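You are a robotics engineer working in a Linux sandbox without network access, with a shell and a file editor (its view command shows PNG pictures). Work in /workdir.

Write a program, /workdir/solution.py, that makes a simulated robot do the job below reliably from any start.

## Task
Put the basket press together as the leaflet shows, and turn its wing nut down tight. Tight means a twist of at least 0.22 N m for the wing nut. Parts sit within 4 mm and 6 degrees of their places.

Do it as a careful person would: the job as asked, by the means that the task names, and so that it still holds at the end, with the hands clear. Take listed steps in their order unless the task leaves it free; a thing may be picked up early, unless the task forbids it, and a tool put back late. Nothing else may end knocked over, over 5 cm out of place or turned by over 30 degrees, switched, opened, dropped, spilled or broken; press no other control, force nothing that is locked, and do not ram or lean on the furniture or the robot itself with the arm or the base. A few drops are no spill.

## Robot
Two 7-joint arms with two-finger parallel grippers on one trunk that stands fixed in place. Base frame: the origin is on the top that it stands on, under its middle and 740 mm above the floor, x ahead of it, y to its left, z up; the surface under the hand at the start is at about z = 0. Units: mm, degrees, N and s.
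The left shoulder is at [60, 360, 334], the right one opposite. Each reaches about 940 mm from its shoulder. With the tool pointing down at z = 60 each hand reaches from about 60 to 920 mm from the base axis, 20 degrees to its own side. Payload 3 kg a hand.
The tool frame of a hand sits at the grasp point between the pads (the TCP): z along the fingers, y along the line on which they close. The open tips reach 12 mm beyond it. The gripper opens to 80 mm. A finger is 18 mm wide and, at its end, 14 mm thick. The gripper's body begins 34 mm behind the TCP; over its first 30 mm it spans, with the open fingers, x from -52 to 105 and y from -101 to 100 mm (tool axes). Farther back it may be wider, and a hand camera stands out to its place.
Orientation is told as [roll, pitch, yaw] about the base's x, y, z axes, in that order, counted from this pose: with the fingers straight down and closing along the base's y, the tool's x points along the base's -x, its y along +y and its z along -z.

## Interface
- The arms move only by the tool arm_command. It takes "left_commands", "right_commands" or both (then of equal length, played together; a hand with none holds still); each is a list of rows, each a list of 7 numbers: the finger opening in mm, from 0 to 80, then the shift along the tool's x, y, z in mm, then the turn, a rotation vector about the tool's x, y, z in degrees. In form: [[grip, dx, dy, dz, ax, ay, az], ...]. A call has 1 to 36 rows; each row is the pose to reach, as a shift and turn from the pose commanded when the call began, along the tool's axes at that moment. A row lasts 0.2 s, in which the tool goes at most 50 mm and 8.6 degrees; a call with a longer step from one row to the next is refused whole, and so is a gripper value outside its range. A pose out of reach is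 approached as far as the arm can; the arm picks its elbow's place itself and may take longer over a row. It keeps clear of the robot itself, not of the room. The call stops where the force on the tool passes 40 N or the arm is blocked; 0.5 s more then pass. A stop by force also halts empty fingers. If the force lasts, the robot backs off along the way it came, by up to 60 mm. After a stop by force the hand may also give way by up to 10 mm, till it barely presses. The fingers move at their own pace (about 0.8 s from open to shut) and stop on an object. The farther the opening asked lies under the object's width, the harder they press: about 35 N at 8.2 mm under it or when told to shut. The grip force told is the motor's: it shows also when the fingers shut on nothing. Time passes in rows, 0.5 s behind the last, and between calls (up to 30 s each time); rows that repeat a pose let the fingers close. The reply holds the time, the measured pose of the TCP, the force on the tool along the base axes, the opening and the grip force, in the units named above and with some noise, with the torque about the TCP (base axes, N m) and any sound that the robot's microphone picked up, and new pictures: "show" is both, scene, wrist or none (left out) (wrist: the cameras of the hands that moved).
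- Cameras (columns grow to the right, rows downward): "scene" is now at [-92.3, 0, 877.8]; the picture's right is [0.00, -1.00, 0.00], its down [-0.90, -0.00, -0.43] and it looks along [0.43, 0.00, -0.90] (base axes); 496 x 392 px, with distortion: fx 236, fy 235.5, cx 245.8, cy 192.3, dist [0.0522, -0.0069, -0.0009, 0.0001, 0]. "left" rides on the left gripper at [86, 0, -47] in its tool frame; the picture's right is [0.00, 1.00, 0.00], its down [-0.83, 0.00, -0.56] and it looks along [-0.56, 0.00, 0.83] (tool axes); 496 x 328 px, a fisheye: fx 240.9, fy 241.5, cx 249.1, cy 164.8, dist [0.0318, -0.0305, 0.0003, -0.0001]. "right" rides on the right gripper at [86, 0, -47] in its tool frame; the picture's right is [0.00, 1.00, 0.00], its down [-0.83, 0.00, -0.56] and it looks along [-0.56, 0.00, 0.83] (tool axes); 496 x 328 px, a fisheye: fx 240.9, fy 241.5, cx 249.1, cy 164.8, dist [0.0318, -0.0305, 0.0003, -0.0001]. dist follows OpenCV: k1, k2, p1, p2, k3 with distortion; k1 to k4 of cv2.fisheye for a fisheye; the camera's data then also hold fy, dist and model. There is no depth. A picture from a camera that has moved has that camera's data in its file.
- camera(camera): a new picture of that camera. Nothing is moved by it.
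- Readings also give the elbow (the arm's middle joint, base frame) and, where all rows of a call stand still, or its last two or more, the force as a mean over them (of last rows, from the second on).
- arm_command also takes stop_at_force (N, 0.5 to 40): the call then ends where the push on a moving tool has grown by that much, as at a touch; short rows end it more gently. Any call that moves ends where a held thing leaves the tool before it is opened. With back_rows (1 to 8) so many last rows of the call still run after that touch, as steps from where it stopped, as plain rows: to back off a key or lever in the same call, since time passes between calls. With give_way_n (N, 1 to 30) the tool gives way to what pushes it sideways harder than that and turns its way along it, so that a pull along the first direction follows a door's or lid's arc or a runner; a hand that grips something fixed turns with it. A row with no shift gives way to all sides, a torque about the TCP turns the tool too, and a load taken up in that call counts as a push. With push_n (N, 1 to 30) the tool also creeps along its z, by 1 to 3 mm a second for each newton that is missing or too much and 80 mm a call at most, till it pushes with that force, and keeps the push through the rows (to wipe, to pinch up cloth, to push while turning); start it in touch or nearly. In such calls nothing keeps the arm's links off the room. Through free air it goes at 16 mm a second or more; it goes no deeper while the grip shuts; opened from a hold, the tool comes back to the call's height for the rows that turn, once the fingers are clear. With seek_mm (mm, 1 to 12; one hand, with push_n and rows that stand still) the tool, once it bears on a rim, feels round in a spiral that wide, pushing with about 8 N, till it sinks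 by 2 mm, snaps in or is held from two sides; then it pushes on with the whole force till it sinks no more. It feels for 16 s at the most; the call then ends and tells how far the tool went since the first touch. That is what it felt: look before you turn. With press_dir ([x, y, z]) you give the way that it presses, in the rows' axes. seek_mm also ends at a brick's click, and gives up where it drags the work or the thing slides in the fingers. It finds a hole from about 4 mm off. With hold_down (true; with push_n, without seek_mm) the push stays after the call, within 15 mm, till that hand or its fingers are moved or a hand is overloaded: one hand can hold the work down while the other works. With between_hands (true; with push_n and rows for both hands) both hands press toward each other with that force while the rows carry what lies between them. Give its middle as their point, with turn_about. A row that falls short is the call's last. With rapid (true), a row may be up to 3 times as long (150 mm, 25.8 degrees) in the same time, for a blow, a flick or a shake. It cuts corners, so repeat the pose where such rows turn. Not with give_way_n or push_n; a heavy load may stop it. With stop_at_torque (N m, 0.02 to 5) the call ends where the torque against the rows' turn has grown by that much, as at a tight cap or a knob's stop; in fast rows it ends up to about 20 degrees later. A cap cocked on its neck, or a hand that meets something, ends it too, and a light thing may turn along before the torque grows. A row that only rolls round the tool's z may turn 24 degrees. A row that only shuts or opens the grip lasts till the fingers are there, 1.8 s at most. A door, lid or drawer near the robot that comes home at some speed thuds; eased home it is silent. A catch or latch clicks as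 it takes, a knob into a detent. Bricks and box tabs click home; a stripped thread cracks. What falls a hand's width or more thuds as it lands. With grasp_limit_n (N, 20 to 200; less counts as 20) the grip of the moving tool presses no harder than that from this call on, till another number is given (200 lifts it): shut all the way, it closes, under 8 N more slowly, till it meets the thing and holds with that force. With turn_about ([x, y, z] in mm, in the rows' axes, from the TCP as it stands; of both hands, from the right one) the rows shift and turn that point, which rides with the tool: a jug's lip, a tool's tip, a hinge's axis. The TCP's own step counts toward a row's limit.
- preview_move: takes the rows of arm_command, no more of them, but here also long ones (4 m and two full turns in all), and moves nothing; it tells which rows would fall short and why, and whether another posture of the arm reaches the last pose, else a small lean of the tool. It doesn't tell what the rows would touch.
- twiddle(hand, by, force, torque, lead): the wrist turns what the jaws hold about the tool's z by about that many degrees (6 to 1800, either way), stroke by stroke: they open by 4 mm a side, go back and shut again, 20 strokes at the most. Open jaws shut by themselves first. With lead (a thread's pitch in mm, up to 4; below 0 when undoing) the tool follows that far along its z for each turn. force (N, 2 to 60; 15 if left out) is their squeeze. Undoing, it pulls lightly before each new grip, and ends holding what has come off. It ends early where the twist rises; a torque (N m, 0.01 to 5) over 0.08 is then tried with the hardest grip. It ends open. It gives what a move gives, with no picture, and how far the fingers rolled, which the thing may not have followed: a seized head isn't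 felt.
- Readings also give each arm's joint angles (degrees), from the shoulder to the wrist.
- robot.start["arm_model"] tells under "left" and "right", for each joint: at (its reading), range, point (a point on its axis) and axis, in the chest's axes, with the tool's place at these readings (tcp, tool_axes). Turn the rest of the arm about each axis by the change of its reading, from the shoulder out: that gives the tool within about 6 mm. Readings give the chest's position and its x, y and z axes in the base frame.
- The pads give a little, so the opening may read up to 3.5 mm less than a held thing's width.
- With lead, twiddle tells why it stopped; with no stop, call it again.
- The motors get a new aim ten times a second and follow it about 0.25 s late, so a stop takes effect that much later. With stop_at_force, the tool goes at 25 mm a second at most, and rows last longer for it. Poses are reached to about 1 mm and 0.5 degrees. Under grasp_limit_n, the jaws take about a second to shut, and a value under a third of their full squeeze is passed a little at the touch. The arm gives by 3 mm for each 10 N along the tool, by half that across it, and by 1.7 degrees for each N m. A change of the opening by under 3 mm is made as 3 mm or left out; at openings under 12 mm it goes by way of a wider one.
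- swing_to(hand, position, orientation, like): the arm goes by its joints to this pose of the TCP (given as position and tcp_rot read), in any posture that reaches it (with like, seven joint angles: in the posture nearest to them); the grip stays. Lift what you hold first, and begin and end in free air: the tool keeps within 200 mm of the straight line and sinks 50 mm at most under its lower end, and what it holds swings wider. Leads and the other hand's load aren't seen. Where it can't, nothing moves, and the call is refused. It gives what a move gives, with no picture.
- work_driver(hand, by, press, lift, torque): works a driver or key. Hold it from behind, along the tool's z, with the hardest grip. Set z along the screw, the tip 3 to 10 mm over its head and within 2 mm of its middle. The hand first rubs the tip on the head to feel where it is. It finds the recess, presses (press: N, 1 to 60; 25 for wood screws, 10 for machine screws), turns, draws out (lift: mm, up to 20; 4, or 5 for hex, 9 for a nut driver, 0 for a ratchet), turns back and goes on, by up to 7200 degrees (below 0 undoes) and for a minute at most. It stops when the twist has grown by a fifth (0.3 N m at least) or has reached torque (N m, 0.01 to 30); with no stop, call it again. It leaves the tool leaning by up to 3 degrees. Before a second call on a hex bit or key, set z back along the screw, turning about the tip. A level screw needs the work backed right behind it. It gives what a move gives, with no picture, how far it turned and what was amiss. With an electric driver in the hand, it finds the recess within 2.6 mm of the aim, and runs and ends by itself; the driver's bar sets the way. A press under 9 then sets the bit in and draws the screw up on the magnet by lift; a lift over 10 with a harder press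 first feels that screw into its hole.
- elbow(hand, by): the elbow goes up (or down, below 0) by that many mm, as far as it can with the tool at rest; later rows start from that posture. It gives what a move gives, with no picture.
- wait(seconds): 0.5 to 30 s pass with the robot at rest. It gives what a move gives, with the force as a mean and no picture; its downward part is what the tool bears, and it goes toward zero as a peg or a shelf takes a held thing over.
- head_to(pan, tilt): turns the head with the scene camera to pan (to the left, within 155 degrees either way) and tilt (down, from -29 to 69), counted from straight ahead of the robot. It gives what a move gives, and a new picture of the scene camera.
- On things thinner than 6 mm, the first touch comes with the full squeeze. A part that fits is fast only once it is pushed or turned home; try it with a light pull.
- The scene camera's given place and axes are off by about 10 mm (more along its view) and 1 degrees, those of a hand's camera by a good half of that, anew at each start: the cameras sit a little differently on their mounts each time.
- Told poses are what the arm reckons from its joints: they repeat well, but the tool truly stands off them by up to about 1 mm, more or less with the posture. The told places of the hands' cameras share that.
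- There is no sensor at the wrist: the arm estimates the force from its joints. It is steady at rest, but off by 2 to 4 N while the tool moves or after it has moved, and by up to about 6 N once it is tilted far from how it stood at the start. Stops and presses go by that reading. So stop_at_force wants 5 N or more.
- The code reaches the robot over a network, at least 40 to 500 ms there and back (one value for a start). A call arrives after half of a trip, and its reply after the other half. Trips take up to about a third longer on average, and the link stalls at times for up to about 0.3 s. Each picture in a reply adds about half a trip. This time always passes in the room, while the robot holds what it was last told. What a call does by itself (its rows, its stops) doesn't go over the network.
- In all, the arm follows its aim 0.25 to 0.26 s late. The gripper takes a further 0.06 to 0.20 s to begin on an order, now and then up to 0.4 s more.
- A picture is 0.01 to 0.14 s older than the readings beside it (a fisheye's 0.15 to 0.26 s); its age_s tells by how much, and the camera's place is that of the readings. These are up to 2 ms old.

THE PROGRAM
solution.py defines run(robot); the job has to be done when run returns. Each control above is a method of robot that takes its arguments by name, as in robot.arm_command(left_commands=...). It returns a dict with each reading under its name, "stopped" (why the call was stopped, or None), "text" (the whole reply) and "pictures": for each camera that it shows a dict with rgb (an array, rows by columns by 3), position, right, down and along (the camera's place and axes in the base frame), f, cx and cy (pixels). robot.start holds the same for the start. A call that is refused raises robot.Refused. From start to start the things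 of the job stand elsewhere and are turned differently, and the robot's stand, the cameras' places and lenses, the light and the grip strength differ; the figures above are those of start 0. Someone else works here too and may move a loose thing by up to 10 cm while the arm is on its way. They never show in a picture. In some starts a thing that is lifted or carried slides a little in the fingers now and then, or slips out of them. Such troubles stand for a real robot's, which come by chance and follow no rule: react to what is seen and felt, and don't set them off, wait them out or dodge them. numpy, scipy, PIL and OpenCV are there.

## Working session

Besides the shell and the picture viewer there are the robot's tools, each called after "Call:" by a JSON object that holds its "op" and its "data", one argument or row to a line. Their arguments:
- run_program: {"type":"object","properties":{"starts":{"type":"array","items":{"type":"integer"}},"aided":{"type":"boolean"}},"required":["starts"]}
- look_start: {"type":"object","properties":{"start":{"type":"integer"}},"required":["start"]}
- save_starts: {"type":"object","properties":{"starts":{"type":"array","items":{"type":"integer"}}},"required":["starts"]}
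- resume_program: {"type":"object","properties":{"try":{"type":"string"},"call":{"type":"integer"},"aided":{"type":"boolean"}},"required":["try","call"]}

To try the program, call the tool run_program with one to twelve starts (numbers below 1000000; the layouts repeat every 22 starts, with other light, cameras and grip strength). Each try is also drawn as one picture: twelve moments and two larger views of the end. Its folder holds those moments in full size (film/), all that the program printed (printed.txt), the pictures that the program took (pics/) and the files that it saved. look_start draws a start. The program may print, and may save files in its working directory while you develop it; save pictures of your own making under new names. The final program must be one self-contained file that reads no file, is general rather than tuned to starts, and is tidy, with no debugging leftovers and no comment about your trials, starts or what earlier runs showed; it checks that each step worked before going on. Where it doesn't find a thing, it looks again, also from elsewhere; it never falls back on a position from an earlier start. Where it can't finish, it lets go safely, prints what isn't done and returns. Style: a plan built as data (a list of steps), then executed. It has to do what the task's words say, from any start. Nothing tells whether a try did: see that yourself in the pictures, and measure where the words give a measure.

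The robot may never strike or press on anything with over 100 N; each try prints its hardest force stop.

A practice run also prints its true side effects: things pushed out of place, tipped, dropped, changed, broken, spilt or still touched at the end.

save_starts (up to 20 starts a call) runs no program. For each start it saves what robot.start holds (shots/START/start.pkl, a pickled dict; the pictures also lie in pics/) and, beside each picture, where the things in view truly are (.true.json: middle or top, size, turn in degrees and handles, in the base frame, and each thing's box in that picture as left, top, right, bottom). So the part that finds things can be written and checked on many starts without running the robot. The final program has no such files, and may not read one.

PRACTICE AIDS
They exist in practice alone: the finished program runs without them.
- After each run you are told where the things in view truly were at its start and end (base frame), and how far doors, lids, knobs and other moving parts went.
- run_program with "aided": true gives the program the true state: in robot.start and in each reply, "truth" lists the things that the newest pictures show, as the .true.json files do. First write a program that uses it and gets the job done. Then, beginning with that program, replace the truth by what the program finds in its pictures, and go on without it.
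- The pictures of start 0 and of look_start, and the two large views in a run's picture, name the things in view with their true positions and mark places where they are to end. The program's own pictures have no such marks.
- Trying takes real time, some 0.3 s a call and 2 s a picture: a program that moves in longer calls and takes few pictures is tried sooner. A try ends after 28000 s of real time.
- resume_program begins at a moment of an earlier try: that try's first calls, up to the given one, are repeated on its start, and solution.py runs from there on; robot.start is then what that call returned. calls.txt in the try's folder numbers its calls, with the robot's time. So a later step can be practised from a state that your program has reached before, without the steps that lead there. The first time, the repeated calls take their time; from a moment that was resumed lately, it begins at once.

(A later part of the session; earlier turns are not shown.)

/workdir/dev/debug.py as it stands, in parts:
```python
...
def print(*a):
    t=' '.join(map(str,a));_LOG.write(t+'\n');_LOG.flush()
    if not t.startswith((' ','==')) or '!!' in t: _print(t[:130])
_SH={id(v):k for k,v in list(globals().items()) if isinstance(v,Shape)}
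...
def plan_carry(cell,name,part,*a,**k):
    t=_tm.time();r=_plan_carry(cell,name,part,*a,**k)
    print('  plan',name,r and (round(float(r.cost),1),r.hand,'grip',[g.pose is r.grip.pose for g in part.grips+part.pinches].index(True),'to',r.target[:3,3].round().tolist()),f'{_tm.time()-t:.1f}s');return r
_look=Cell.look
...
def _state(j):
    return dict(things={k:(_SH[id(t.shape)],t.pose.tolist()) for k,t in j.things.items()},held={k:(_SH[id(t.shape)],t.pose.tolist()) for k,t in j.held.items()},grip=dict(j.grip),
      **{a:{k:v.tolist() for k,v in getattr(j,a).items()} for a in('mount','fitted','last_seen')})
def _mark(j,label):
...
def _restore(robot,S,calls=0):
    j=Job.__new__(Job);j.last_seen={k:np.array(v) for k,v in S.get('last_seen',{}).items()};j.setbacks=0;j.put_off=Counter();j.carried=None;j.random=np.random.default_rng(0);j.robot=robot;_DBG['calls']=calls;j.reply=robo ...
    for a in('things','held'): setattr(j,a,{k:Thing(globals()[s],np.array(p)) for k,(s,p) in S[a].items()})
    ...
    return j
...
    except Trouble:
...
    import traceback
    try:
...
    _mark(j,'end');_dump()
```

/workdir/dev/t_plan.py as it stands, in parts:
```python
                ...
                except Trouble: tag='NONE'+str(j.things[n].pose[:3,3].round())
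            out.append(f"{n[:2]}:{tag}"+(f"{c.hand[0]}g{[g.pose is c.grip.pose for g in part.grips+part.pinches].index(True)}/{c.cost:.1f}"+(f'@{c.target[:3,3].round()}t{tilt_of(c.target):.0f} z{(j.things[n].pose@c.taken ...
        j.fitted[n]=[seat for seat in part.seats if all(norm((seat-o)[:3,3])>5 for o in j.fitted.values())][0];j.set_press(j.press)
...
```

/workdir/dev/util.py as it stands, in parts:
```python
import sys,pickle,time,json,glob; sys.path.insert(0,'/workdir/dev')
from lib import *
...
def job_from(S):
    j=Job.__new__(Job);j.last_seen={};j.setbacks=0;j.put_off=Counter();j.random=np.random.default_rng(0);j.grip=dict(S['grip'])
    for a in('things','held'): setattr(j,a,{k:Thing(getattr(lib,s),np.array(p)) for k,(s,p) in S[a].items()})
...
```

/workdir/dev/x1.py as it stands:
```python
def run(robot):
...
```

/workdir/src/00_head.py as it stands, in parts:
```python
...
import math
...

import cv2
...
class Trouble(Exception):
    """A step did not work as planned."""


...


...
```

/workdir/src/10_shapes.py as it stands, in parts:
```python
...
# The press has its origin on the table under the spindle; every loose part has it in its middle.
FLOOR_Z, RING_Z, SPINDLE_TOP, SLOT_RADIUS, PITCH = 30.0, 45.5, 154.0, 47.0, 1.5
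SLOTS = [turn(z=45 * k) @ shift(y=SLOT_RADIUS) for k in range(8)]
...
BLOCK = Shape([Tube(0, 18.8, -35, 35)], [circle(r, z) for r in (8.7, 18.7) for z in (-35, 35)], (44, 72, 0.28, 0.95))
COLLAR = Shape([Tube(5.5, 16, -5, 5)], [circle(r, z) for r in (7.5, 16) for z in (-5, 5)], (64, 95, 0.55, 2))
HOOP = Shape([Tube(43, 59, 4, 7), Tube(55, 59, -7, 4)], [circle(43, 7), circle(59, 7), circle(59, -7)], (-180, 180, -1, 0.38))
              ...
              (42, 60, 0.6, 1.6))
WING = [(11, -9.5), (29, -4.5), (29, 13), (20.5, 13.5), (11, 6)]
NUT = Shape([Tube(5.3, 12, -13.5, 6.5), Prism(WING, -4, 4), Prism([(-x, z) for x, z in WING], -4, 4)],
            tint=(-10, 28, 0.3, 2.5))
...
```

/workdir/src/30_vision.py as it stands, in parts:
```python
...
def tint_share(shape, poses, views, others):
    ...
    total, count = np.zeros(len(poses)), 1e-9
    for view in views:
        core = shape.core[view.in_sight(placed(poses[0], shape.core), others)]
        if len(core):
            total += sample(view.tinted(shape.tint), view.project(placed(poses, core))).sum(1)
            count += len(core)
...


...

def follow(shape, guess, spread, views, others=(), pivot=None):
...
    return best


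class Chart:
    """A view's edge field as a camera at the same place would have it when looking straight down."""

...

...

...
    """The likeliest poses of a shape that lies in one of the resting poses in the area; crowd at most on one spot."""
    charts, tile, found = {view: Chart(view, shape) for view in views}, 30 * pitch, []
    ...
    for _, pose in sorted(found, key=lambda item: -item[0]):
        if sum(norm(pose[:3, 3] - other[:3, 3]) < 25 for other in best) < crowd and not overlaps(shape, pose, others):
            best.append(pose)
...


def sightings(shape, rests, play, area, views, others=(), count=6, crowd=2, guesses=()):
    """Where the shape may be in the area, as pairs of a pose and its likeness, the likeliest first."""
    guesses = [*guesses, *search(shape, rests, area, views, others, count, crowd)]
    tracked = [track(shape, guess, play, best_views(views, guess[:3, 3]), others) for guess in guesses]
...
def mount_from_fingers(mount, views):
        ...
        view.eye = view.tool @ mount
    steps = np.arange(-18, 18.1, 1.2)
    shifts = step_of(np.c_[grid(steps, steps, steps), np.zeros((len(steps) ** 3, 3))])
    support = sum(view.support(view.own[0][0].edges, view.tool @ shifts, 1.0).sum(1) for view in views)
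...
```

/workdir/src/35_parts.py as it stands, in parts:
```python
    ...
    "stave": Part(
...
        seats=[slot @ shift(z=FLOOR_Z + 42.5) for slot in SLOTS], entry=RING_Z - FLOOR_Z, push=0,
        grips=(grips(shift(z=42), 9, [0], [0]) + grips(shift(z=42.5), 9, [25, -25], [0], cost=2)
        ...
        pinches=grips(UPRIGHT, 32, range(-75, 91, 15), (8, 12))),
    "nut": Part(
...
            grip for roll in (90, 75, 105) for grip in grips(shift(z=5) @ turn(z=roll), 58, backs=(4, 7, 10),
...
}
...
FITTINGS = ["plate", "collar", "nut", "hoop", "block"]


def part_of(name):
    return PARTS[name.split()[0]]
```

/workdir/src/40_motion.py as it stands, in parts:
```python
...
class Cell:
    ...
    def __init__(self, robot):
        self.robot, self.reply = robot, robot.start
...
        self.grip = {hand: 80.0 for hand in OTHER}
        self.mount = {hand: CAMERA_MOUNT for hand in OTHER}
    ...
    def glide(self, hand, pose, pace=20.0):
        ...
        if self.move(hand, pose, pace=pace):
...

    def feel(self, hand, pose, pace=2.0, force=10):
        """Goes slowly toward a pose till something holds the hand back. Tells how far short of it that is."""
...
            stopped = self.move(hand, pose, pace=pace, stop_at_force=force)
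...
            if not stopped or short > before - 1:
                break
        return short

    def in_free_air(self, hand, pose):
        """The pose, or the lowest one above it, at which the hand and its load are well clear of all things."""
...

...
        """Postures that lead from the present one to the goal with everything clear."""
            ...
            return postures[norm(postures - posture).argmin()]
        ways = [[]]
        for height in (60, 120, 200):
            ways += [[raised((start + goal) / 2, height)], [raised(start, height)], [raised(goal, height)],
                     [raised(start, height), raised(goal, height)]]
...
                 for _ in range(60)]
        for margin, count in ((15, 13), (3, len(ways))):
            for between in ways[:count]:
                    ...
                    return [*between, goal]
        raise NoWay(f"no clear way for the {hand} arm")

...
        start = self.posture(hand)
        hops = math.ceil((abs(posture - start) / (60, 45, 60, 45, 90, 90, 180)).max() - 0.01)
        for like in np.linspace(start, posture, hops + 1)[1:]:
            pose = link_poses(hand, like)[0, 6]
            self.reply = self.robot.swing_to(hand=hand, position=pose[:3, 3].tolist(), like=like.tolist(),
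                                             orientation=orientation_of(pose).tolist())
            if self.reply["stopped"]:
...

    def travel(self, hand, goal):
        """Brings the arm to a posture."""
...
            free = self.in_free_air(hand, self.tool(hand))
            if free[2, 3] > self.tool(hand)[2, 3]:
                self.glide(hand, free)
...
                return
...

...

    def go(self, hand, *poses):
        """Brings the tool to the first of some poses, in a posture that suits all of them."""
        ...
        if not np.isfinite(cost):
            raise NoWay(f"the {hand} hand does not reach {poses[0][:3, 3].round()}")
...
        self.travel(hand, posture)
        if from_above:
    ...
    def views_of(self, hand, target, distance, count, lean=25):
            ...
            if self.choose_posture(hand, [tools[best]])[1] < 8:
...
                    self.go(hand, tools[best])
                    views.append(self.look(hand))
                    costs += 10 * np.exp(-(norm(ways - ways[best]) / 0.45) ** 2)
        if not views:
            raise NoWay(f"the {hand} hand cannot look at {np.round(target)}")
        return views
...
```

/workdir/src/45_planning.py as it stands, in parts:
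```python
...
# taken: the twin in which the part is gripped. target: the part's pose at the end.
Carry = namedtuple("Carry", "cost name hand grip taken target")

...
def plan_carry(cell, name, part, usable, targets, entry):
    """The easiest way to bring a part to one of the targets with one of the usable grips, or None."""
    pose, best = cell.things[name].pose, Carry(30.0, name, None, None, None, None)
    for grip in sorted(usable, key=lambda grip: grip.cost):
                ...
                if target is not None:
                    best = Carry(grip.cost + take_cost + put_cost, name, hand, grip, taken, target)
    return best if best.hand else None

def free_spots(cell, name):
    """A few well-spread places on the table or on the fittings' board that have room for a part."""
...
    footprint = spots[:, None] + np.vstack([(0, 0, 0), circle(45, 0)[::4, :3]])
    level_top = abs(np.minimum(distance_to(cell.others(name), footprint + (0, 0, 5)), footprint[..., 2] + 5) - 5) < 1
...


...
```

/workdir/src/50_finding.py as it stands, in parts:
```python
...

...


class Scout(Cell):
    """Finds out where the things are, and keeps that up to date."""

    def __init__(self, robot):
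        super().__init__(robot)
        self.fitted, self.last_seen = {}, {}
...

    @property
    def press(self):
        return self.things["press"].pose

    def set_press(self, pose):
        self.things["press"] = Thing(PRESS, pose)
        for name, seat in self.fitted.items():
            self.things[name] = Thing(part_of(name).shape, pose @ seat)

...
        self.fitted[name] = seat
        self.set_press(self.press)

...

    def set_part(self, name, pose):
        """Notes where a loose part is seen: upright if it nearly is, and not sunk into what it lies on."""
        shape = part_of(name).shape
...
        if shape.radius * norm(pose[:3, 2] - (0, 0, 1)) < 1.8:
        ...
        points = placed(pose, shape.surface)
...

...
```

```bash
cd /workdir && python3 - <<'E'
import sys;sys.path.insert(0,'dev')
from ed import *
sub('src/10_shapes.py',("30.0, 45.5, 154.0, 47.0, 3.0","30.0, 45.5, 154.0, 47.0, 1.5"),
("COLLAR = Shape([Tube(0, 16, -5, 5)]","COLLAR = Shape([Tube(5.5, 16, -5, 5)]"),
("Tube(4.8, 12, -13.5, 6.5)","Tube(5.3, 12, -13.5, 6.5)"),
("(29, 13.5), (21, 13.5)","(29, 13), (20.5, 13.5)"))
between('src/30_vision.py','def follow(','class Chart','''def follow(shape, guess, spread, views, others=(), pivot=None):
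    """As track, for a thing that has most likely stayed put: a shift, and then a turn, must match clearly better."""
    best = track(shape, guess, np.minimum(spread, 0.5), views, others, 0, pivot)
    for share in ((1, 1, 1, 0.1, 0.1, 0.1), 1):
        pose, score = track(shape, guess, np.multiply(spread, share), views, others, 4, pivot)
        if score > best[1] + 0.1:
            best = pose, score
    return best


''')
sub('src/30_vision.py',("< 25 for other in best) < 2 and","< 25 for other in best) < crowd and"),
("def search(shape, rests, area, views, count=8, pitch=3.0, others=()):","def search(shape, rests, area, views, others, count, crowd, pitch=3.0):"),
("in one of the resting poses somewhere in the area.\"\"\"","in one of the resting poses in the area; crowd at most on one spot.\"\"\""),
("count=6, guesses=()):","count=6, crowd=2, guesses=()):"),
("search(shape, rests, area, views, count, others=others)","search(shape, rests, area, views, others, count, crowd)"))
between('src/35_parts.py','    "nut": Part(',None,'''    "nut": Part(
        NUT, twins=spun(180), lies=flipped(spun(15, whole=180)) + spun(15, turn(x=90)), play=(3, 3, 4, 12, 12, 8),
        seats=spun(15, shift(z=SPINDLE_TOP + 7.5), 180), entry=6, push=None,
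        grips=(grips(shift(z=2), 24, [0], (0, 4, 8)) + grips(shift(z=-1), 24, [-45, -25, 25, 45, 60], (4, 8), cost=1)
               + grips(shift(z=5) @ ACROSS, 58, [0, 25, 45], (4, 8), cost=2.5)),
        pinches=grips(shift(z=-1), 24, range(-175, 181, 5), (5, 9)) + [
            grip for roll in (90, 75, 105) for grip in grips(shift(z=5) @ turn(z=roll), 58, backs=(4, 7, 10),
                                                             cost=1 + abs(roll - 90) / 10)]),
}
NUT_TIGHT_Z = FLOOR_Z + 123.5
''')
sub('src/35_parts.py',("""        STAVE, twins=flipped(spun(180)), play=(3, 3, 3, 6, 6, 6),
        lies=[way for lie in (UPRIGHT, turn(x=90), turn(y=90)) for way in spun(15, lie, 180)],
""","""        STAVE, twins=flipped(spun(180)), play=(3, 3, 3, 7, 7, 10),
        lies=([way for lie in (UPRIGHT, turn(x=90), turn(y=90)) for way in spun(12, lie, 180)]
              + [way for lean in (25, 55, 77) for way in spun(15, turn(x=lean))]),
"""))
between('src/40_motion.py','    def feel(','    def in_free_air','''    def feel(self, hand, pose, pace=2.0, force=10):
        """Goes slowly toward a pose till something holds the hand back. Tells how far short of it that is."""
        short, way = np.inf, unit((pose - self.tool(hand))[:3, 3])
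        for _ in range(5):
            stopped = self.move(hand, pose, pace=pace, stop_at_force=force)
            short, before = (pose - self.tool(hand))[:3, 3] @ way, short
            if not stopped or short > before - 1:
                break
        return short

''')
sub('src/40_motion.py',
("        self.things, self.held = {}, {}\n","        self.things, self.held, self.random = {}, {}, np.random.default_rng(0)\n"),
("def route(self, hand, goal):","def route(self, hand, goal, roundabout):"),
("""        ways, random = [[]], np.random.default_rng(0)
""","""        ways = [[]]
"""),
("""        ways += [[(start + goal + EASY_POSTURE) / 3 + random.normal(size=7) * 20] for _ in range(60)]
""","""        ways = [] if roundabout else ways + [[EASY_POSTURE], [raised(start, 120), EASY_POSTURE, raised(goal, 120)]]
        ways += [[(start + goal + EASY_POSTURE) / 3 + self.random.normal(size=7) * 20] for _ in range(60)]
        ways += [list((np.array([start, goal]) + EASY_POSTURE) / 2 + self.random.normal(size=(2, 7)) * 20)
                 for _ in range(60)]
"""))
between('src/40_motion.py','    def travel(','    def go(','''    def swing(self, hand, posture):
        """Goes by the joints to a posture, in hops so short that the robot takes no other way."""
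        start = self.posture(hand)
        hops = math.ceil((abs(posture - start) / (60, 45, 60, 45, 90, 90, 180)).max() - 0.01)
        for like in np.linspace(start, posture, hops + 1)[1:]:
            pose = link_poses(hand, like)[0, 6]
            self.reply = self.robot.swing_to(hand=hand, position=pose[:3, 3].tolist(), like=like.tolist(),
                                             orientation=orientation_of(pose).tolist())
            if self.reply["stopped"]:
                raise Trouble(self.reply["stopped"])

    def travel(self, hand, goal):
        """Brings the arm to a posture."""
        for attempt in range(6):
            free = self.in_free_air(hand, self.tool(hand))
            if free[2, 3] > self.tool(hand)[2, 3]:
                self.glide(hand, free)
            with suppress(self.robot.Refused):
                for posture in self.route(hand, goal, roundabout=attempt > 0):
                    self.swing(hand, posture)
                return
        raise NoWay(f"the robot refuses every way for the {hand} arm")

''')
sub('src/40_motion.py',
('raise Trouble(f"no clear way','raise NoWay(f"no clear way'),('raise Trouble(f"the {hand} hand does not reach','raise NoWay(f"the {hand} hand does not reach'),
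('raise Trouble(f"the {hand} hand cannot look','raise NoWay(f"the {hand} hand cannot look'),
("""raise Trouble(f"the {hand} hand was stopped: {self.reply['stopped']}")""","""raise Trouble(self.reply["stopped"])"""),
("""                self.go(hand, tools[best])
                views.append(self.look(hand))
                costs += 10 * np.exp(-(norm(ways - ways[best]) / 0.45) ** 2)
""","""                with suppress(NoWay):
                    self.go(hand, tools[best])
                    views.append(self.look(hand))
                    costs += 10 * np.exp(-(norm(ways - ways[best]) / 0.45) ** 2)
"""),
("        self.travel(OTHER[hand], PARKED)\n","        self.park(OTHER[hand])\n"),
("    def go(self, hand, *poses):","""    def park(self, hand):
        if norm((link_poses(hand, PARKED)[0, 6] - self.tool(hand))[:3, 3]) > 20:
            self.travel(hand, PARKED)

    def go(self, hand, *poses):"""))
sub('src/00_head.py',("from collections import namedtuple\n","from collections import Counter, namedtuple\nfrom contextlib import suppress\n"),
('''    """A step did not work as planned."""
''','''    """A step did not work as planned."""


class NoWay(Trouble):
    """An arm cannot get to where it is wanted."""
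'''))
between('src/50_finding.py','class Scout',None,'''def surest(what, found):
    """The pose of the likeliest of some sightings, if that is likely enough."""
    if not found or found[0][1] < SEEN:
        raise Trouble(f"the {what} is not seen")
    return found[0][0]


class Scout(Cell):
    """Finds out where the things are, and keeps that up to date."""

    def __init__(self, robot):
        super().__init__(robot)
        self.fitted, self.last_seen = {}, {}
        self.setbacks = 0

    @property
    def press(self):
        return self.things["press"].pose

    def set_press(self, pose):
        self.things["press"] = Thing(PRESS, pose)
        for name, seat in self.fitted.items():
            self.things[name] = Thing(part_of(name).shape, pose @ seat)

    def set_fitted(self, name, seat):
        self.fitted[name] = seat
        self.set_press(self.press)

    def free_seats(self, name):
        return [seat for seat in part_of(name).seats
                if all(norm((seat - taken)[:3, 3]) > 5 for taken in self.fitted.values())]

    def set_part(self, name, pose):
        """Notes where a loose part is seen: upright if it nearly is, and not sunk into what it lies on."""
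        shape = part_of(name).shape
        pose = max((pose @ twin for twin in part_of(name).twins), key=lambda twin: twin[2, 2] > -0.5)
        if shape.radius * norm(pose[:3, 2] - (0, 0, 1)) < 1.8:
            pose = shift(z=pose[2, 3]) @ level(pose)
        points = placed(pose, shape.surface)
        boards = [thing for thing in self.others() if thing.shape in (BOARD, RACK)]
        sunk = -min(0, points[:, 2].min(), distance_to(boards, points).min())
        self.things[name] = Thing(shape, shift(z=min(sunk, 5)) @ pose)
        self.last_seen[name] = pose[:2, 3]

    def elsewhere(self, point):
        """The point itself at a step's first attempt, else one beside it."""
        return point + np.r_[self.random.uniform(-40, 40, 2), 0] * min(self.setbacks, 1)

    def find_press(self):
        """Finds the press and the leaflet from high up, and roughly how the cameras sit on the hands."""
        self.things["unseen"] = Thing(KEEP_OUT, shift(x=420))
        views = []
        for hand, y in (("left", 40), ("right", -40)):
            new = self.views_of(hand, self.elsewhere((300, y, 0)), 430, 1, lean=0)
            self.go(hand, viewpoint(self.elsewhere((560, y, 100)), 420, 0, 36))
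            new.append(self.look(hand))
            self.mount[hand] = mount_from_fingers(CAMERA_MOUNT, new)
            views += new
        for name, shape, rests, area in (
                ("press", PRESS, spun(10, whole=180), (120, 480, -270, 180)),
                ("leaflet", LEAFLET, [turn(z=a) for a in range(-8, 9, 2)], (480, 750, -240, 210))):
            found = sightings(shape, rests, (4, 4, 1, 0.1, 0.1, 2), area, views, count=4)
            self.things[name] = Thing(shape, surest(name, found))
        del self.things["unseen"]

    def measure_press(self, hand, count=2):
        """Looks at the press from several sides; if it has been moved, looks for it. Returns the views."""
        for _ in range(2):
            views = self.views_of(hand, self.press[:3, 3] + (0, 0, 60), 260 if self.fitted else 220, count)
            load = [(shape, view.tool @ pose) for shape, pose in self.held.values() for view in views]
            pose, score = track(PRESS, level(self.press), (3, 3, 1, 0.1, 0.1, 2), views, self.others("press") + load)
            if score > SURE:
                self.set_press(pose)
                return views
            views = self.views_of(hand, self.press[:3, 3], 430, 2, lean=10)
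            self.set_press(surest("press", sightings(PRESS, spun(10, level(self.press) @ turn(z=-90), 180)[:0] + [
                frame(axes=(self.press @ turn(z=angle))[:3, :3]) for angle in range(-90, 90, 10)],
                (4, 4, 1, 0.1, 0.1, 2), around(self.press[:2, 3], 135), views, count=4)))
        raise Trouble("the press is not seen clearly")

    def calibrate(self, hand):
        """Finds from views of the press how exactly a camera sits on its hand."""
        views = self.measure_press(hand, 4)
        self.mount[hand] = fit_mount(self.mount[hand], views, self.press)
        self.set_press(surest("press", [track(PRESS, self.press, (1, 1, 1, 0.1, 0.1, 1), views, rounds=0)]))

    def look_over(self, hand):
        """Views of one side of the table, and the pose of the board there."""
        views = [self.views_of(hand, self.elsewhere((x, y, 20)), 280, 1, lean=0)[0] for x, y in LOOKOUTS[hand]]
        board = surest("board", sightings(BOARD, [turn(z=a) for a in range(-12, 13, 3)], (4, 4, 0.3, 0.05, 0.05, 2),
                                          HALVES[hand], views, count=4))
        self.things["beyond the " + hand] = Thing(KEEP_OUT, board @ turn(z=90 * np.sign(board[1, 3])) @ shift(x=400))
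        return views, level(board)

    def find_staves(self):
        views, rack = self.look_over("left")
        rest = frame((0, 0, 52.5), rack[:3, :3]) @ ACROSS
        found = sightings(STAVE, [rest], (3, 3, 1, 0.5, 0.5, 0.5), around(rack[:2, 3], 135), views, count=20)
        poses = [pose for pose, score in found[:len(STAVES)] if score > SEEN]
        poses.sort(key=lambda pose: norm((pose - self.press)[:2, 3]))
        self.things.update({name: Thing(STAVE, pose) for name, pose in zip(STAVES, poses)}, rack=Thing(RACK, rack))

    def find_fittings(self):
        views, board = self.look_over("right")
        for name, shape, least in (("glass", GLASS, 0.45), ("holder", HOLDER, 0.53)):
            found = sightings(shape, [UPRIGHT], (2, 2, 2, 0.1, 0.1, 0.1), (90, 630, -810, -270), views)
            self.things.update({f"{name} {k}": Thing(shape, pose) for k, (pose, score) in enumerate(found)
                                if score > least})
        for name in FITTINGS:
            part = PARTS[name]
            found = sightings(part.shape, resting(part.shape, part.lies, [5]), part.play, HALVES["right"], views,
                              self.others(), count=12, crowd=4)
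            self.things.update({name: Thing(part.shape, pose) for pose, score in found[:1] if score > SEEN})
        self.things["board"] = Thing(BOARD, board)

    def inspect(self, name, guess):
        """Looks closely at where a part is thought to be. Tells whether it is there."""
        part = part_of(name)
        self.things[name] = Thing(part.shape, guess)
        try:
            views = self.views_of(hand_for(guess[:3, 3]), guess[:3, 3], 135 + part.shape.radius,
                                  3 if self.setbacks else 2)
        finally:
            del self.things[name]
        rests = resting(part.shape, part.lies, [placed(guess, part.shape.surface)[:, 2].min().clip(2)])
        found = sightings(part.shape, rests, part.play, around(guess[:2, 3], 15), views, self.others(), 6, 6, [guess])
        if found and found[0][1] > SURE:
            self.set_part(name, found[0][0])
        return name in self.things

    def locate(self, name):
        """Finds a loose part: where it was last, else round there, else farther and farther off."""
        part = part_of(name)
        if name in self.things:
            self.last_seen[name] = self.things[name].pose[:2, 3]
            if self.inspect(name, self.things[name].pose):
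                return
        last = self.last_seen.get(name, np.array((350, 250 if part.shape is STAVE else -250)))
        places = [(spot, 135, (3, 14)) for spot in [last, *grid([200, 380, 560], np.arange(-540, 541, 180), [0])[:, :2]]]
        places.append((self.press[:2, 3], 90, (20, 32, 45, 117, 135)))
        seats = [self.press @ seat for seat in self.free_seats(name)]
        for spot, reach, heights in sorted(places, key=lambda place: norm(place[0] - last)):
            with suppress(NoWay):
                views = self.views_of(hand_for(spot), (*spot, 20), 300, 3, lean=15)
                found = sightings(part.shape, resting(part.shape, part.lies, heights), part.play, around(spot, reach),
                                  views, self.others(), 16, 4, [seat for seat in seats if norm(seat[:2, 3] - spot) < 90])
                if any(self.inspect(name, pose) for pose, score in found[:2] if score > SEEN):
                    return
        raise Trouble(f"the {name} is nowhere to be seen")
''')
sub('src/50_finding.py',("""            self.set_press(surest("press", sightings(PRESS, spun(10, level(self.press) @ turn(z=-90), 180)[:0] + [
                frame(axes=(self.press @ turn(z=angle))[:3, :3]) for angle in range(-90, 90, 10)],
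                (4, 4, 1, 0.1, 0.1, 2), around(self.press[:2, 3], 135), views, count=4)))
""","""            rests = [frame(axes=self.press[:3, :3]) @ turn(z=angle) for angle in range(-90, 90, 10)]
            found = sightings(PRESS, rests, (4, 4, 1, 0.1, 0.1, 2), around(self.press[:2, 3], 135), views, count=4)
            self.set_press(surest("press", found))
"""))
sub('src/30_vision.py',("""    steps = np.arange(-18, 18.1, 1.2)
""","""    for view in views:
        view.eye = view.tool @ mount
    steps = np.arange(-18, 18.1, 1.2)
"""))
E
cat > src/55_job.py <<'E'
# ---------------------------------------------------------------- the job

TWIST_STOP, TWIST_WANTED = 0.45, 0.4  # with room for the noise of the torque reading


class Job(Scout):
    """Handles the parts."""

    def __init__(self, robot):
        super().__init__(robot)
        self.carried, self.put_off = None, Counter()

    def holds(self, carry):
        return -5 < self.opening(carry.hand) - carry.grip.width < 3

    def take(self, carry):
        name, hand, grip = carry.name, carry.hand, carry.grip
        shape, pose = self.things[name]
        tool = pose @ carry.taken @ grip.pose
        self.go(hand, tool @ shift(z=-STAND_OFF), tool, lifted(tool))
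        self.move(hand, grip=grip.opening, rest=0)
        pose, score = follow(shape, pose, (4, 4, 2, 1.5, 1.5, 3), [self.look(hand)], self.others(name),
                             shift(*pose[:3, 3]))
        if score < 0.35:
            raise Trouble(f"the {name} is no longer where it was")
        self.set_part(name, pose)
        pose = self.things[name].pose
        tool = pose @ carry.taken @ grip.pose
        self.glide(hand, tool @ shift(z=-35))
        if self.feel(hand, tool, pace=3, force=8) < 4:
            self.move(hand, grip=0, rest=4)
        if not self.holds(carry):
            self.withdraw(hand, grip.opening)
            raise Trouble(f"the fingers do not get hold of the {name}")
        tool = self.tool(hand)
        self.carried, self.held[hand] = carry, Thing(shape, inverse(tool) @ pose @ carry.taken)
        del self.things[name]
        if shape is STAVE and abs(pose[2, 2]) > 0.9:
            # A wiggle keeps the light rack from coming up with the stave.
            self.run_through(hand, [shift(z=0.55 * k) @ tool @ shift(y=1.0 - k // 2 % 2 * 2) for k in range(1, 35)])
        self.glide(hand, shift(z=30) @ tool if self.on_press(pose) else lifted(tool), pace=6)
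        self.check_hold(carry)

    def check_hold(self, carry):
        """Makes sure that the hand still holds its part, and sees how. Returns the view."""
        if not self.holds(carry):
            raise Trouble(f"the {carry.name} has slipped")
        view, (shape, pose) = self.look(carry.hand), self.held[carry.hand]
        pose, _ = follow(shape, view.tool @ pose, (2.5, 1, 3, 1.5, 6, 1.5), [view], self.others(), view.tool)
        self.held[carry.hand] = Thing(shape, inverse(view.tool) @ pose)
        return view

    def bring(self, carry, target, entry):
        """Brings the held part over its target, in a posture from which it can be lowered to there."""
        tool = target @ carry.grip.pose
        above = shift(z=entry + HOVER) @ tool
        rise = min(entry, least_rise(self.others(), tool, carry.grip, entry))
        self.go(carry.hand, self.in_free_air(carry.hand, above), above, shift(z=rise) @ tool)

    def let_go(self, carry):
        if not self.holds(carry):
            raise Trouble(f"the {carry.name} has slipped")
        self.move(carry.hand, grip=loose_of(carry.grip), rest=3)
        self.held.clear()

    def withdraw(self, hand, opening):
        self.move(hand, grip=opening)
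        self.glide(hand, self.tool(hand) @ shift(z=-STAND_OFF), pace=8)

    def set_down(self, carry):
        hand = carry.hand
        self.bring(carry, carry.target, 0)
        self.check_hold(carry)
        shape, in_hand = self.held[hand]
        tool = carry.target @ inverse(in_hand)
        self.glide(hand, shift(z=8) @ tool, pace=10)
        self.move(hand, shift(z=-3) @ tool, pace=0.8, stop_at_force=6)
        self.let_go(carry)
        self.things[carry.name] = Thing(shape, carry.target)
        self.withdraw(hand, carry.grip.opening)

    def sees_press(self, carry):
        """Looks at the held part and past it. Tells whether the press is seen where it is thought to be."""
        view = self.check_hold(carry)
        shape, pose = self.held[carry.hand]
        pose, score = track(PRESS, level(self.press), (1.5, 1.5, 1, 0.15, 0.15, 0.5), [view],
                            self.others("press") + [(shape, view.tool @ pose)], 2)
        if score > SURE:
            self.set_press(pose)
        return score > SURE

    def aim(self, carry, seat):
        """Holds the part just over the way into a seat. Returns the tool's pose with the part in that seat."""
        above = shift(z=part_of(carry.name).entry + HOVER)
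        for _ in range(3):
            self.glide(carry.hand, above @ self.press @ seat @ inverse(self.held[carry.hand].pose), pace=12)
            self.sees_press(carry)
            tool = self.press @ seat @ inverse(self.held[carry.hand].pose)
            if norm(six_of(inverse(self.tool(carry.hand)) @ above @ tool)) < 1.2:
                break
        return tool

    def insert(self, carry):
        hand, part, seat = carry.hand, part_of(carry.name), inverse(self.press) @ carry.target
        self.bring(carry, self.press @ seat, part.entry)
        if not self.sees_press(carry):
            self.measure_press(hand)
            self.bring(carry, self.press @ seat, part.entry)
            self.sees_press(carry)
        for dx, dy in ((0, 0), (0, 0), (2.5, 0), (-2.5, 0), (0, 2), (0, -2)):
            tool = self.aim(carry, seat @ shift(dx, dy))
            rise = min(least_rise(self.others(), tool, carry.grip, part.entry), part.entry - 4)
            inside = max(rise, part.entry - 10)
            if self.feel(hand, shift(z=inside) @ tool, pace=1.5) < 2.5:
                break
            self.glide(hand, self.in_free_air(hand, self.tool(hand)), pace=8)
            self.sees_press(carry)
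        else:
            raise Trouble(f"the {carry.name} does not go in")
        if rise < inside:
            self.feel(hand, shift(z=rise + 1) @ tool, pace=4)
        self.let_go(carry)
        self.set_fitted(carry.name, seat)

    def push_home(self, name, hand):
        """Pushes a part down with the fingertips, and feels by that whether it sits at the right height."""
        shape, pose = self.things[name]
        seat = self.fitted.pop(name)
        top = placed(seat, shape.surface)[:, 2].max()
        tool = frame((*pose[:2, 3], 0), self.tool(hand)[:3, :3])
        tool[2, 3] = top - placed(tool, grid([-9, 9], [0], [12]))[:, 2].min()
        above = shift(z=SPINDLE_TOP + 8 - top if shape is HOOP else 8) @ tool
        self.glide(hand, shift(z=above[2, 3] - self.tool(hand)[2, 3]) @ self.tool(hand), pace=8)
        self.move(hand, above, grip=part_of(name).push, rest=4)
        for force in (10, 22):
            excess = self.feel(hand, shift(z=-8) @ tool, pace=1.2, force=force) - 8
            if excess < 1.5:
                break
        print("  PUSHED", name, round(excess, 1))
        self.glide(hand, above, pace=8)
        self.glide(hand, above @ shift(z=-STAND_OFF))
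        if abs(excess) > 2.5:
            raise Trouble(f"the top of the {name} is felt {excess:.0f} mm off its place")
        self.set_fitted(name, seat)

    def varied(self, usable):
        """The grips, ranked the more at random the more often this step has gone wrong."""
        return [grip._replace(cost=grip.cost + max(0, self.setbacks - 1) * self.random.uniform()) for grip in usable]

    def plan_fit(self, name):
        part, seats = part_of(name), self.free_seats(name)
        seats = [seats[self.setbacks % len(seats)]] if part.shape is STAVE else seats
        targets = [self.press @ seat @ twin for seat in seats for twin in part.twins]
        return plan_carry(self, name, part, self.varied(part.grips), targets, part.entry)

    def plan_shift(self, name):
        part = part_of(name)
        for targets in resting_places(self, name, self.things[name]):
            carry = plan_carry(self, name, part, self.varied(part.grips + part.pinches), targets, 0)
            if carry:
                return carry
        self.put_off[name] += 1
        raise Trouble(f"there is no way to take the {name}")

    def on_press(self, pose):
        return norm((pose - self.press)[:2, 3]) < 100

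    def seat_reached(self, name):
        """The seat in which a loose part happens to sit already, or None."""
        pose = inverse(self.press) @ self.things[name].pose
        near = [seat for seat in self.free_seats(name) if norm((pose - seat)[:3, 3]) < 3 and abs(pose[2, 2]) > 0.995]
        return near[0] if near else None

    def fit(self, name, look_first=True):
        """Puts a part in its seat; one that cannot be held for that as it lies is stood up elsewhere first."""
        for _ in range(5):
            if look_first:
                self.locate(name)
            seat = self.seat_reached(name)
            if seat is not None:
                return self.set_fitted(name, seat)
            carry = self.plan_fit(name)
            if carry:
                self.take(carry)
                self.insert(carry)
                if part_of(name).push is None:
                    return self.withdraw(carry.hand, carry.grip.opening)
                return self.push_home(name, carry.hand)
            carry, look_first = self.plan_shift(name), True
            self.take(carry)
            self.set_down(carry)
        raise Trouble(f"the {name} cannot be held so as to fit it")

    def fit_stave(self):
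        """Fits one more stave: first one that lies on the press, then the standing ones, then the rest."""
        def rank(name):
            pose = self.things[name].pose if name in self.things else None
            if pose is None:
                return self.put_off[name], 0 if name in self.last_seen else 3
            return self.put_off[name], 0 if self.on_press(pose) else 1 if tilt_of(pose) < 15 else 2
        name = min((name for name in STAVES if name not in self.fitted), key=rank)
        self.fit(name, look_first=self.setbacks > 0 or rank(name)[1] != 1)

    def sight_nut(self, hand):
        """Sees how high the nut is on the spindle and how its wings stand."""
        view, seat = self.look(hand), self.fitted.pop("nut")
        found = [track(NUT, self.press @ seat @ way, (0.7, 0.7, 2, 1, 1, 8), [view], self.others("nut"), 2)
                 for way in spun(20, whole=180)]
        pose = inverse(self.press) @ surest("nut on the spindle", sorted(found, key=lambda pair: -pair[1]))
        self.set_fitted("nut", frame((0, 0, pose[2, 3]), level(pose)[:3, :3]))
        return self.things["nut"].pose

    def screw(self, hand, by, pace, **options):
        """Turns the tool about its own axis, following the thread. Tells why it stopped short, if it did."""
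        angles = np.linspace(0, by, min(34, math.ceil(abs(by) / pace)) + 1)[1:]
        return self.run_through(hand, [self.tool(hand) @ shift(z=angle * PITCH / 360) @ turn(z=angle)
                                       for angle in [*angles, by, by]], **options)

    def twist_held(self, hand):
        """Turns a little further and lets go. Returns the twist that the nut has stood."""
        self.screw(hand, 4, 2)
        loaded = self.reply[hand + "_ft_torque"][2]
        self.move(hand, grip=72, rest=2)
        return loaded - self.reply[hand + "_ft_torque"][2]

    def turn_down(self, hand="right"):
        """Turns the nut by its hub in half turns, till it stands the twist wanted down on the collar."""
        if "nut" not in self.fitted:
            self.fit("nut")
        self.measure_press(hand)
        over = [self.things["nut"].pose @ way @ shift(z=STAND_OFF) @ FINGERS_DOWN for way in spun(30)]
        middle = min(over, key=lambda pose: self.choose_posture(hand, [pose])[1])
        self.go(hand, middle, middle @ shift(z=STAND_OFF))
        self.sight_nut(hand)
        self.feel(hand, middle @ shift(z=STAND_OFF - 3), pace=4)
        middle, tight = middle @ turn(z=EASY_POSTURE[6] - self.posture(hand)[6]), 0
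        for _ in range(30):
            nut = self.sight_nut(hand)
            to_go = self.fitted["nut"][2, 3] - NUT_TIGHT_Z
            middle[:3, 3] = (nut @ shift(z=3))[:3, 3]
            wings = inverse(middle) @ nut
            start = (math.degrees(math.atan2(wings[1, 0], wings[0, 0])) + 120) % 180 - 120
            now = six_of(inverse(middle) @ self.tool(hand))[5]
            self.run_through(hand, [middle @ turn(z=angle) for angle in np.linspace(now, start, 14)])
            self.move(hand, grip=0, rest=0)
            if self.screw(hand, 110 - start, 5, stop_at_torque=TWIST_STOP, **({"push_n": 5} if to_go > 6.5 else {})):
                twist = self.twist_held(hand)
                print("  TWIST", round(twist, 2), round(to_go, 1))
                tight += twist > TWIST_WANTED
            else:
                self.move(hand, grip=72, rest=0)
            if tight == 2:
                break
        to_go = (inverse(self.press) @ self.sight_nut(hand))[2, 3] - NUT_TIGHT_Z
        self.withdraw(hand, 72)
        if tight < 2 or to_go > 3:
            raise Trouble(f"the nut is not tight on the collar, {to_go:.0f} mm above it")

    def free_hands(self):
        """Puts down a part that is still held, or notes where it was lost."""
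        if not self.held:
            return
        carry = self.carried
        hand, (shape, in_hand) = carry.hand, self.held[carry.hand]
        places = resting_places(self, carry.name, Thing(shape, self.tool(hand) @ in_hand)) if self.holds(carry) else []
        for targets in places:
            target = easiest(self, hand, ways_to_put(self.others(), targets, carry.grip, 0), 30)[1]
            if target is not None and self.held and self.holds(carry):
                with suppress(Trouble):
                    self.set_down(carry._replace(target=target))
        if self.held:
            self.held.clear()
            self.last_seen[carry.name] = self.tool(hand)[:2, 3]
            self.move(hand, grip=loose_of(carry.grip), rest=3)

    def carry_out(self, step):
        """Does a step of the plan, over again if it goes wrong. Tells whether it is done."""
        for self.setbacks in range(ATTEMPTS):
            try:
                step.action(self, *step.arguments)
                return True
            except (Trouble, self.robot.Refused) as trouble:
                print(f"Trouble when trying to {step.words}: {trouble}")
                self.free_hands()
        return False

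    def stand_clear(self):
        for hand in OTHER:
            with suppress(Trouble, self.robot.Refused):
                self.park(hand)
E
cat > src/60_plan.py <<'E'
# ---------------------------------------------------------------- the plan

ATTEMPTS = 7
Step = namedtuple("Step", "words action arguments", defaults=[()])
PLAN = [
    Step("find the press", Job.find_press),
    Step("calibrate the left camera", Job.calibrate, ["left"]),
    Step("find the staves", Job.find_staves),
    Step("calibrate the right camera", Job.calibrate, ["right"]),
    Step("find the fittings", Job.find_fittings),
    Step("put the plate on the spindle", Job.fit, ["plate"]),
    Step("put the block on the plate", Job.fit, ["block"]),
    *[Step(f"fill stave slot {k + 1}", Job.fit_stave) for k in range(len(STAVES))],
    Step("put the hoop over the staves", Job.fit, ["hoop"]),
    Step("put the collar on the block", Job.fit, ["collar"]),
    Step("put the wing nut on the spindle", Job.fit, ["nut"]),
    Step("turn the wing nut down tight", Job.turn_down),
]


def run(robot):
    job, to_do = Job(robot), list(PLAN)
    while to_do and job.carry_out(to_do[0]):
        to_do.pop(0)
    job.stand_clear()
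    print("Not done: " + "; ".join(step.words for step in to_do) if to_do else "The press is together, its nut tight.")
E
python3 - <<'E'
import sys;sys.path.insert(0,'/workdir/dev')
from ed import *
sub('src/45_planning.py',('"cost hand grip taken target"','"cost name hand grip taken target"'),("Carry(30.0, None,","Carry(30.0, name, None,"),("+ put_cost, hand, grip","+ put_cost, name, hand, grip"))
between('src/45_planning.py','def free_spots',None,'''def free_spots(cell, name):
    """A few well-spread places on the table or on the fittings' board that have room for a part."""
    spots = grid(np.arange(240, 520, 20), np.arange(-440, 561 if name in STAVES else 121, 20), [0, 10])
    footprint = spots[:, None] + np.vstack([(0, 0, 0), circle(45, 0)[::4, :3]])
    level_top = abs(np.minimum(distance_to(cell.others(name), footprint + (0, 0, 5)), footprint[..., 2] + 5) - 5) < 1
    room = distance_to(cell.others("board"), spots + (0, 0, 15), 110.0) * level_top.all(1)
    sides = [spots[(room > max(50, room[side].max() - 20)) & side] for side in (spots[:, 1] <= 0, spots[:, 1] > 0)]
    return np.vstack([spread_out(side[np.argsort(abs(side[:, 0] - 420))], 2) for side in sides])


def resting_places(cell, name, thing):
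    """Lists of poses in which to put a part down: upright, else nearly so, else on its side, else as it is."""
    spots, choices = free_spots(cell, name), [[UPRIGHT]]
    if thing.shape is not STAVE:
        choices.append([turn(x=20), turn(y=20)])
    if tilt_of(thing.pose) > 110:
        choices.append([turn(x=90), turn(x=-90)])
    for tilts in choices + [[frame(axes=thing.pose[:3, :3])]]:
        rests = resting(thing.shape, [way for tilt in tilts for way in spun(30, tilt)], [0.2])
        yield [shift(*spot) @ rest for spot in spots for rest in rests]
''')
sub('src/50_finding.py',('STAVES = [f"stave {k + 1}" for k in range(8)]\nFITTINGS = ["plate", "collar", "nut", "hoop", "block"]\n',''),('''def part_of(name):
    return PARTS[name.split()[0]]


''',''))
open('/workdir/src/35_parts.py','a').write('''STAVES = [f"stave {k + 1}" for k in range(len(SLOTS))]
FITTINGS = ["plate", "collar", "nut", "hoop", "block"]


def part_of(name):
    return PARTS[name.split()[0]]
''')
sub('dev/debug.py',("[g is r.grip for g","[g.pose is r.grip.pose for g"),
("j.last_seen={};j.robot=robot;","j.last_seen={k:np.array(v) for k,v in S.get('last_seen',{}).items()};j.setbacks=0;j.put_off=Counter();j.carried=None;j.random=np.random.default_rng(0);j.robot=robot;"),
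("for a in('mount','fitted')})","for a in('mount','fitted','last_seen')})"),
("_print(t[:200])","_print(t[:130])"))
sub('dev/util.py',("j.last_seen={};","j.last_seen={};j.setbacks=0;j.put_off=Counter();j.random=np.random.default_rng(0);"))
sub('dev/t_plan.py',("g is c.grip","g.pose is c.grip.pose"))
open('/workdir/dev/debug.py','a').write('''_route=Cell.route
def _route2(self,hand,goal,roundabout):
    try: return _route(self,hand,goal,roundabout)
    except Trouble:
        c=self.clearance(hand,np.array([self.posture(hand),goal]));print('  NOROUTE',hand,self.posture(hand).tolist(),goal.round().tolist(),c.min(1),c.argmin(1));raise
Cell.route=_route2
def _go(j,steps):
    import traceback
    try:
        for s in steps:
            _mark(j,s.words)
            if not j.carry_out(s): print('NOT DONE',s.words);break
        else: print('ALL DONE')
        j.stand_clear()
    except Exception as e: print('FAILED',repr(e));print('  ',[f.name+':'+str(f.lineno) for f in traceback.extract_tb(e.__traceback__)])
    _mark(j,'end');_dump()
''')
open('/workdir/dev/x1.py','w').write('''def run(robot):
    _go(Job(_Spy(robot)),[s for s in PLAN if 'slot' not in s.words and 'hoop' not in s.words])
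''')
open('/workdir/dev/x0.py','w').write('''def run(robot):
    _go(Job(_Spy(robot)),PLAN)
''')
E
dev/build.sh dev/debug.py dev/x1.py; cd dev; (OMP_NUM_THREADS=1 python3 t_plan.py 0,1,2,3,7,9 nut & OMP_NUM_THREADS=1 python3 t_plan.py 14,15,16,17,18 nut; wait)
```

```text
0 nu:rg15/4.8
1 nu:rg15/4.0
14 nu:NONE[ 172. -365.   12.]
2 nu:rg15/4.0
15 nu:rg15/4.2
16 nu:NONE[ 166. -394.   12.]
17 nu:rg15/6.4
18 nu:rg15/4.9
3 nu:SHIFTrg274/12.1@[ 420. -440.   27.]t20 z[ 0.05  0.24 -0.97](7s)
7 nu:rg11/11.2
9 nu:SHIFTrg321/6.1@[ 420. -360.   24.]t0 z[-0.68  0.19 -0.71]
```

```bash
cd /workdir; ls; ls src dev runs; wc -l src/*.py; cat dev/build.sh
```

```text
dev
pics
runs
shots
solution.py
src
start0
dev:
base0.py
build.sh
cache.py
cam0.py
debug.py
dims.py
ed.py
kin0.py
lib.py
mont.py
mounts.pkl
rect.py
t_find.py
t_plan.py
util.py
worlds.pkl
x0.py
x1.py
x2.py
x_survey.py

runs:
003_start0
004_start0
005_start0
006_start0
007_start0
008_start1
008_start14
008_start15
008_start16
008_start17
008_start18
008_start2
008_start3
008_start7
008_start9
009_start8
010_start19
010_start5
010_start8
011_start20
011_start5
011_start8
012_start8
013_start19
013_start20
013_start5
013_start8
014_start0
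014_start17
014_start2
014_start20
014_start5
014_start9
015_start2
016_start2
017_start0
017_start2
018_start2
019_start2
020_start2
021_start2

src:
00_head.py
10_shapes.py
20_body.py
30_vision.py
35_parts.py
40_motion.py
45_planning.py
50_finding.py
55_job.py
60_plan.py
   91 src/00_head.py
  132 src/10_shapes.py
  107 src/20_body.py
  291 src/30_vision.py
   80 src/35_parts.py
  216 src/40_motion.py
   93 src/45_planning.py
  165 src/50_finding.py
  290 src/55_job.py
   26 src/60_plan.py
 1491 total
#!/bin/bash
# build.sh [extra files]: joins src/*.py (and extras) into solution.py; always refreshes dev/lib.py
cd /workdir
python3 - "$@" <<'P'
import glob,sys
t='\n\n\n'.join(open(f).read().strip('\n') for f in sorted(glob.glob('src/*.py')))+'\n'
open('dev/lib.py','w').write(t)
open('solution.py','w').write(t+''.join('\n\n'+open(f).read() for f in sys.argv[1:]))
P
```

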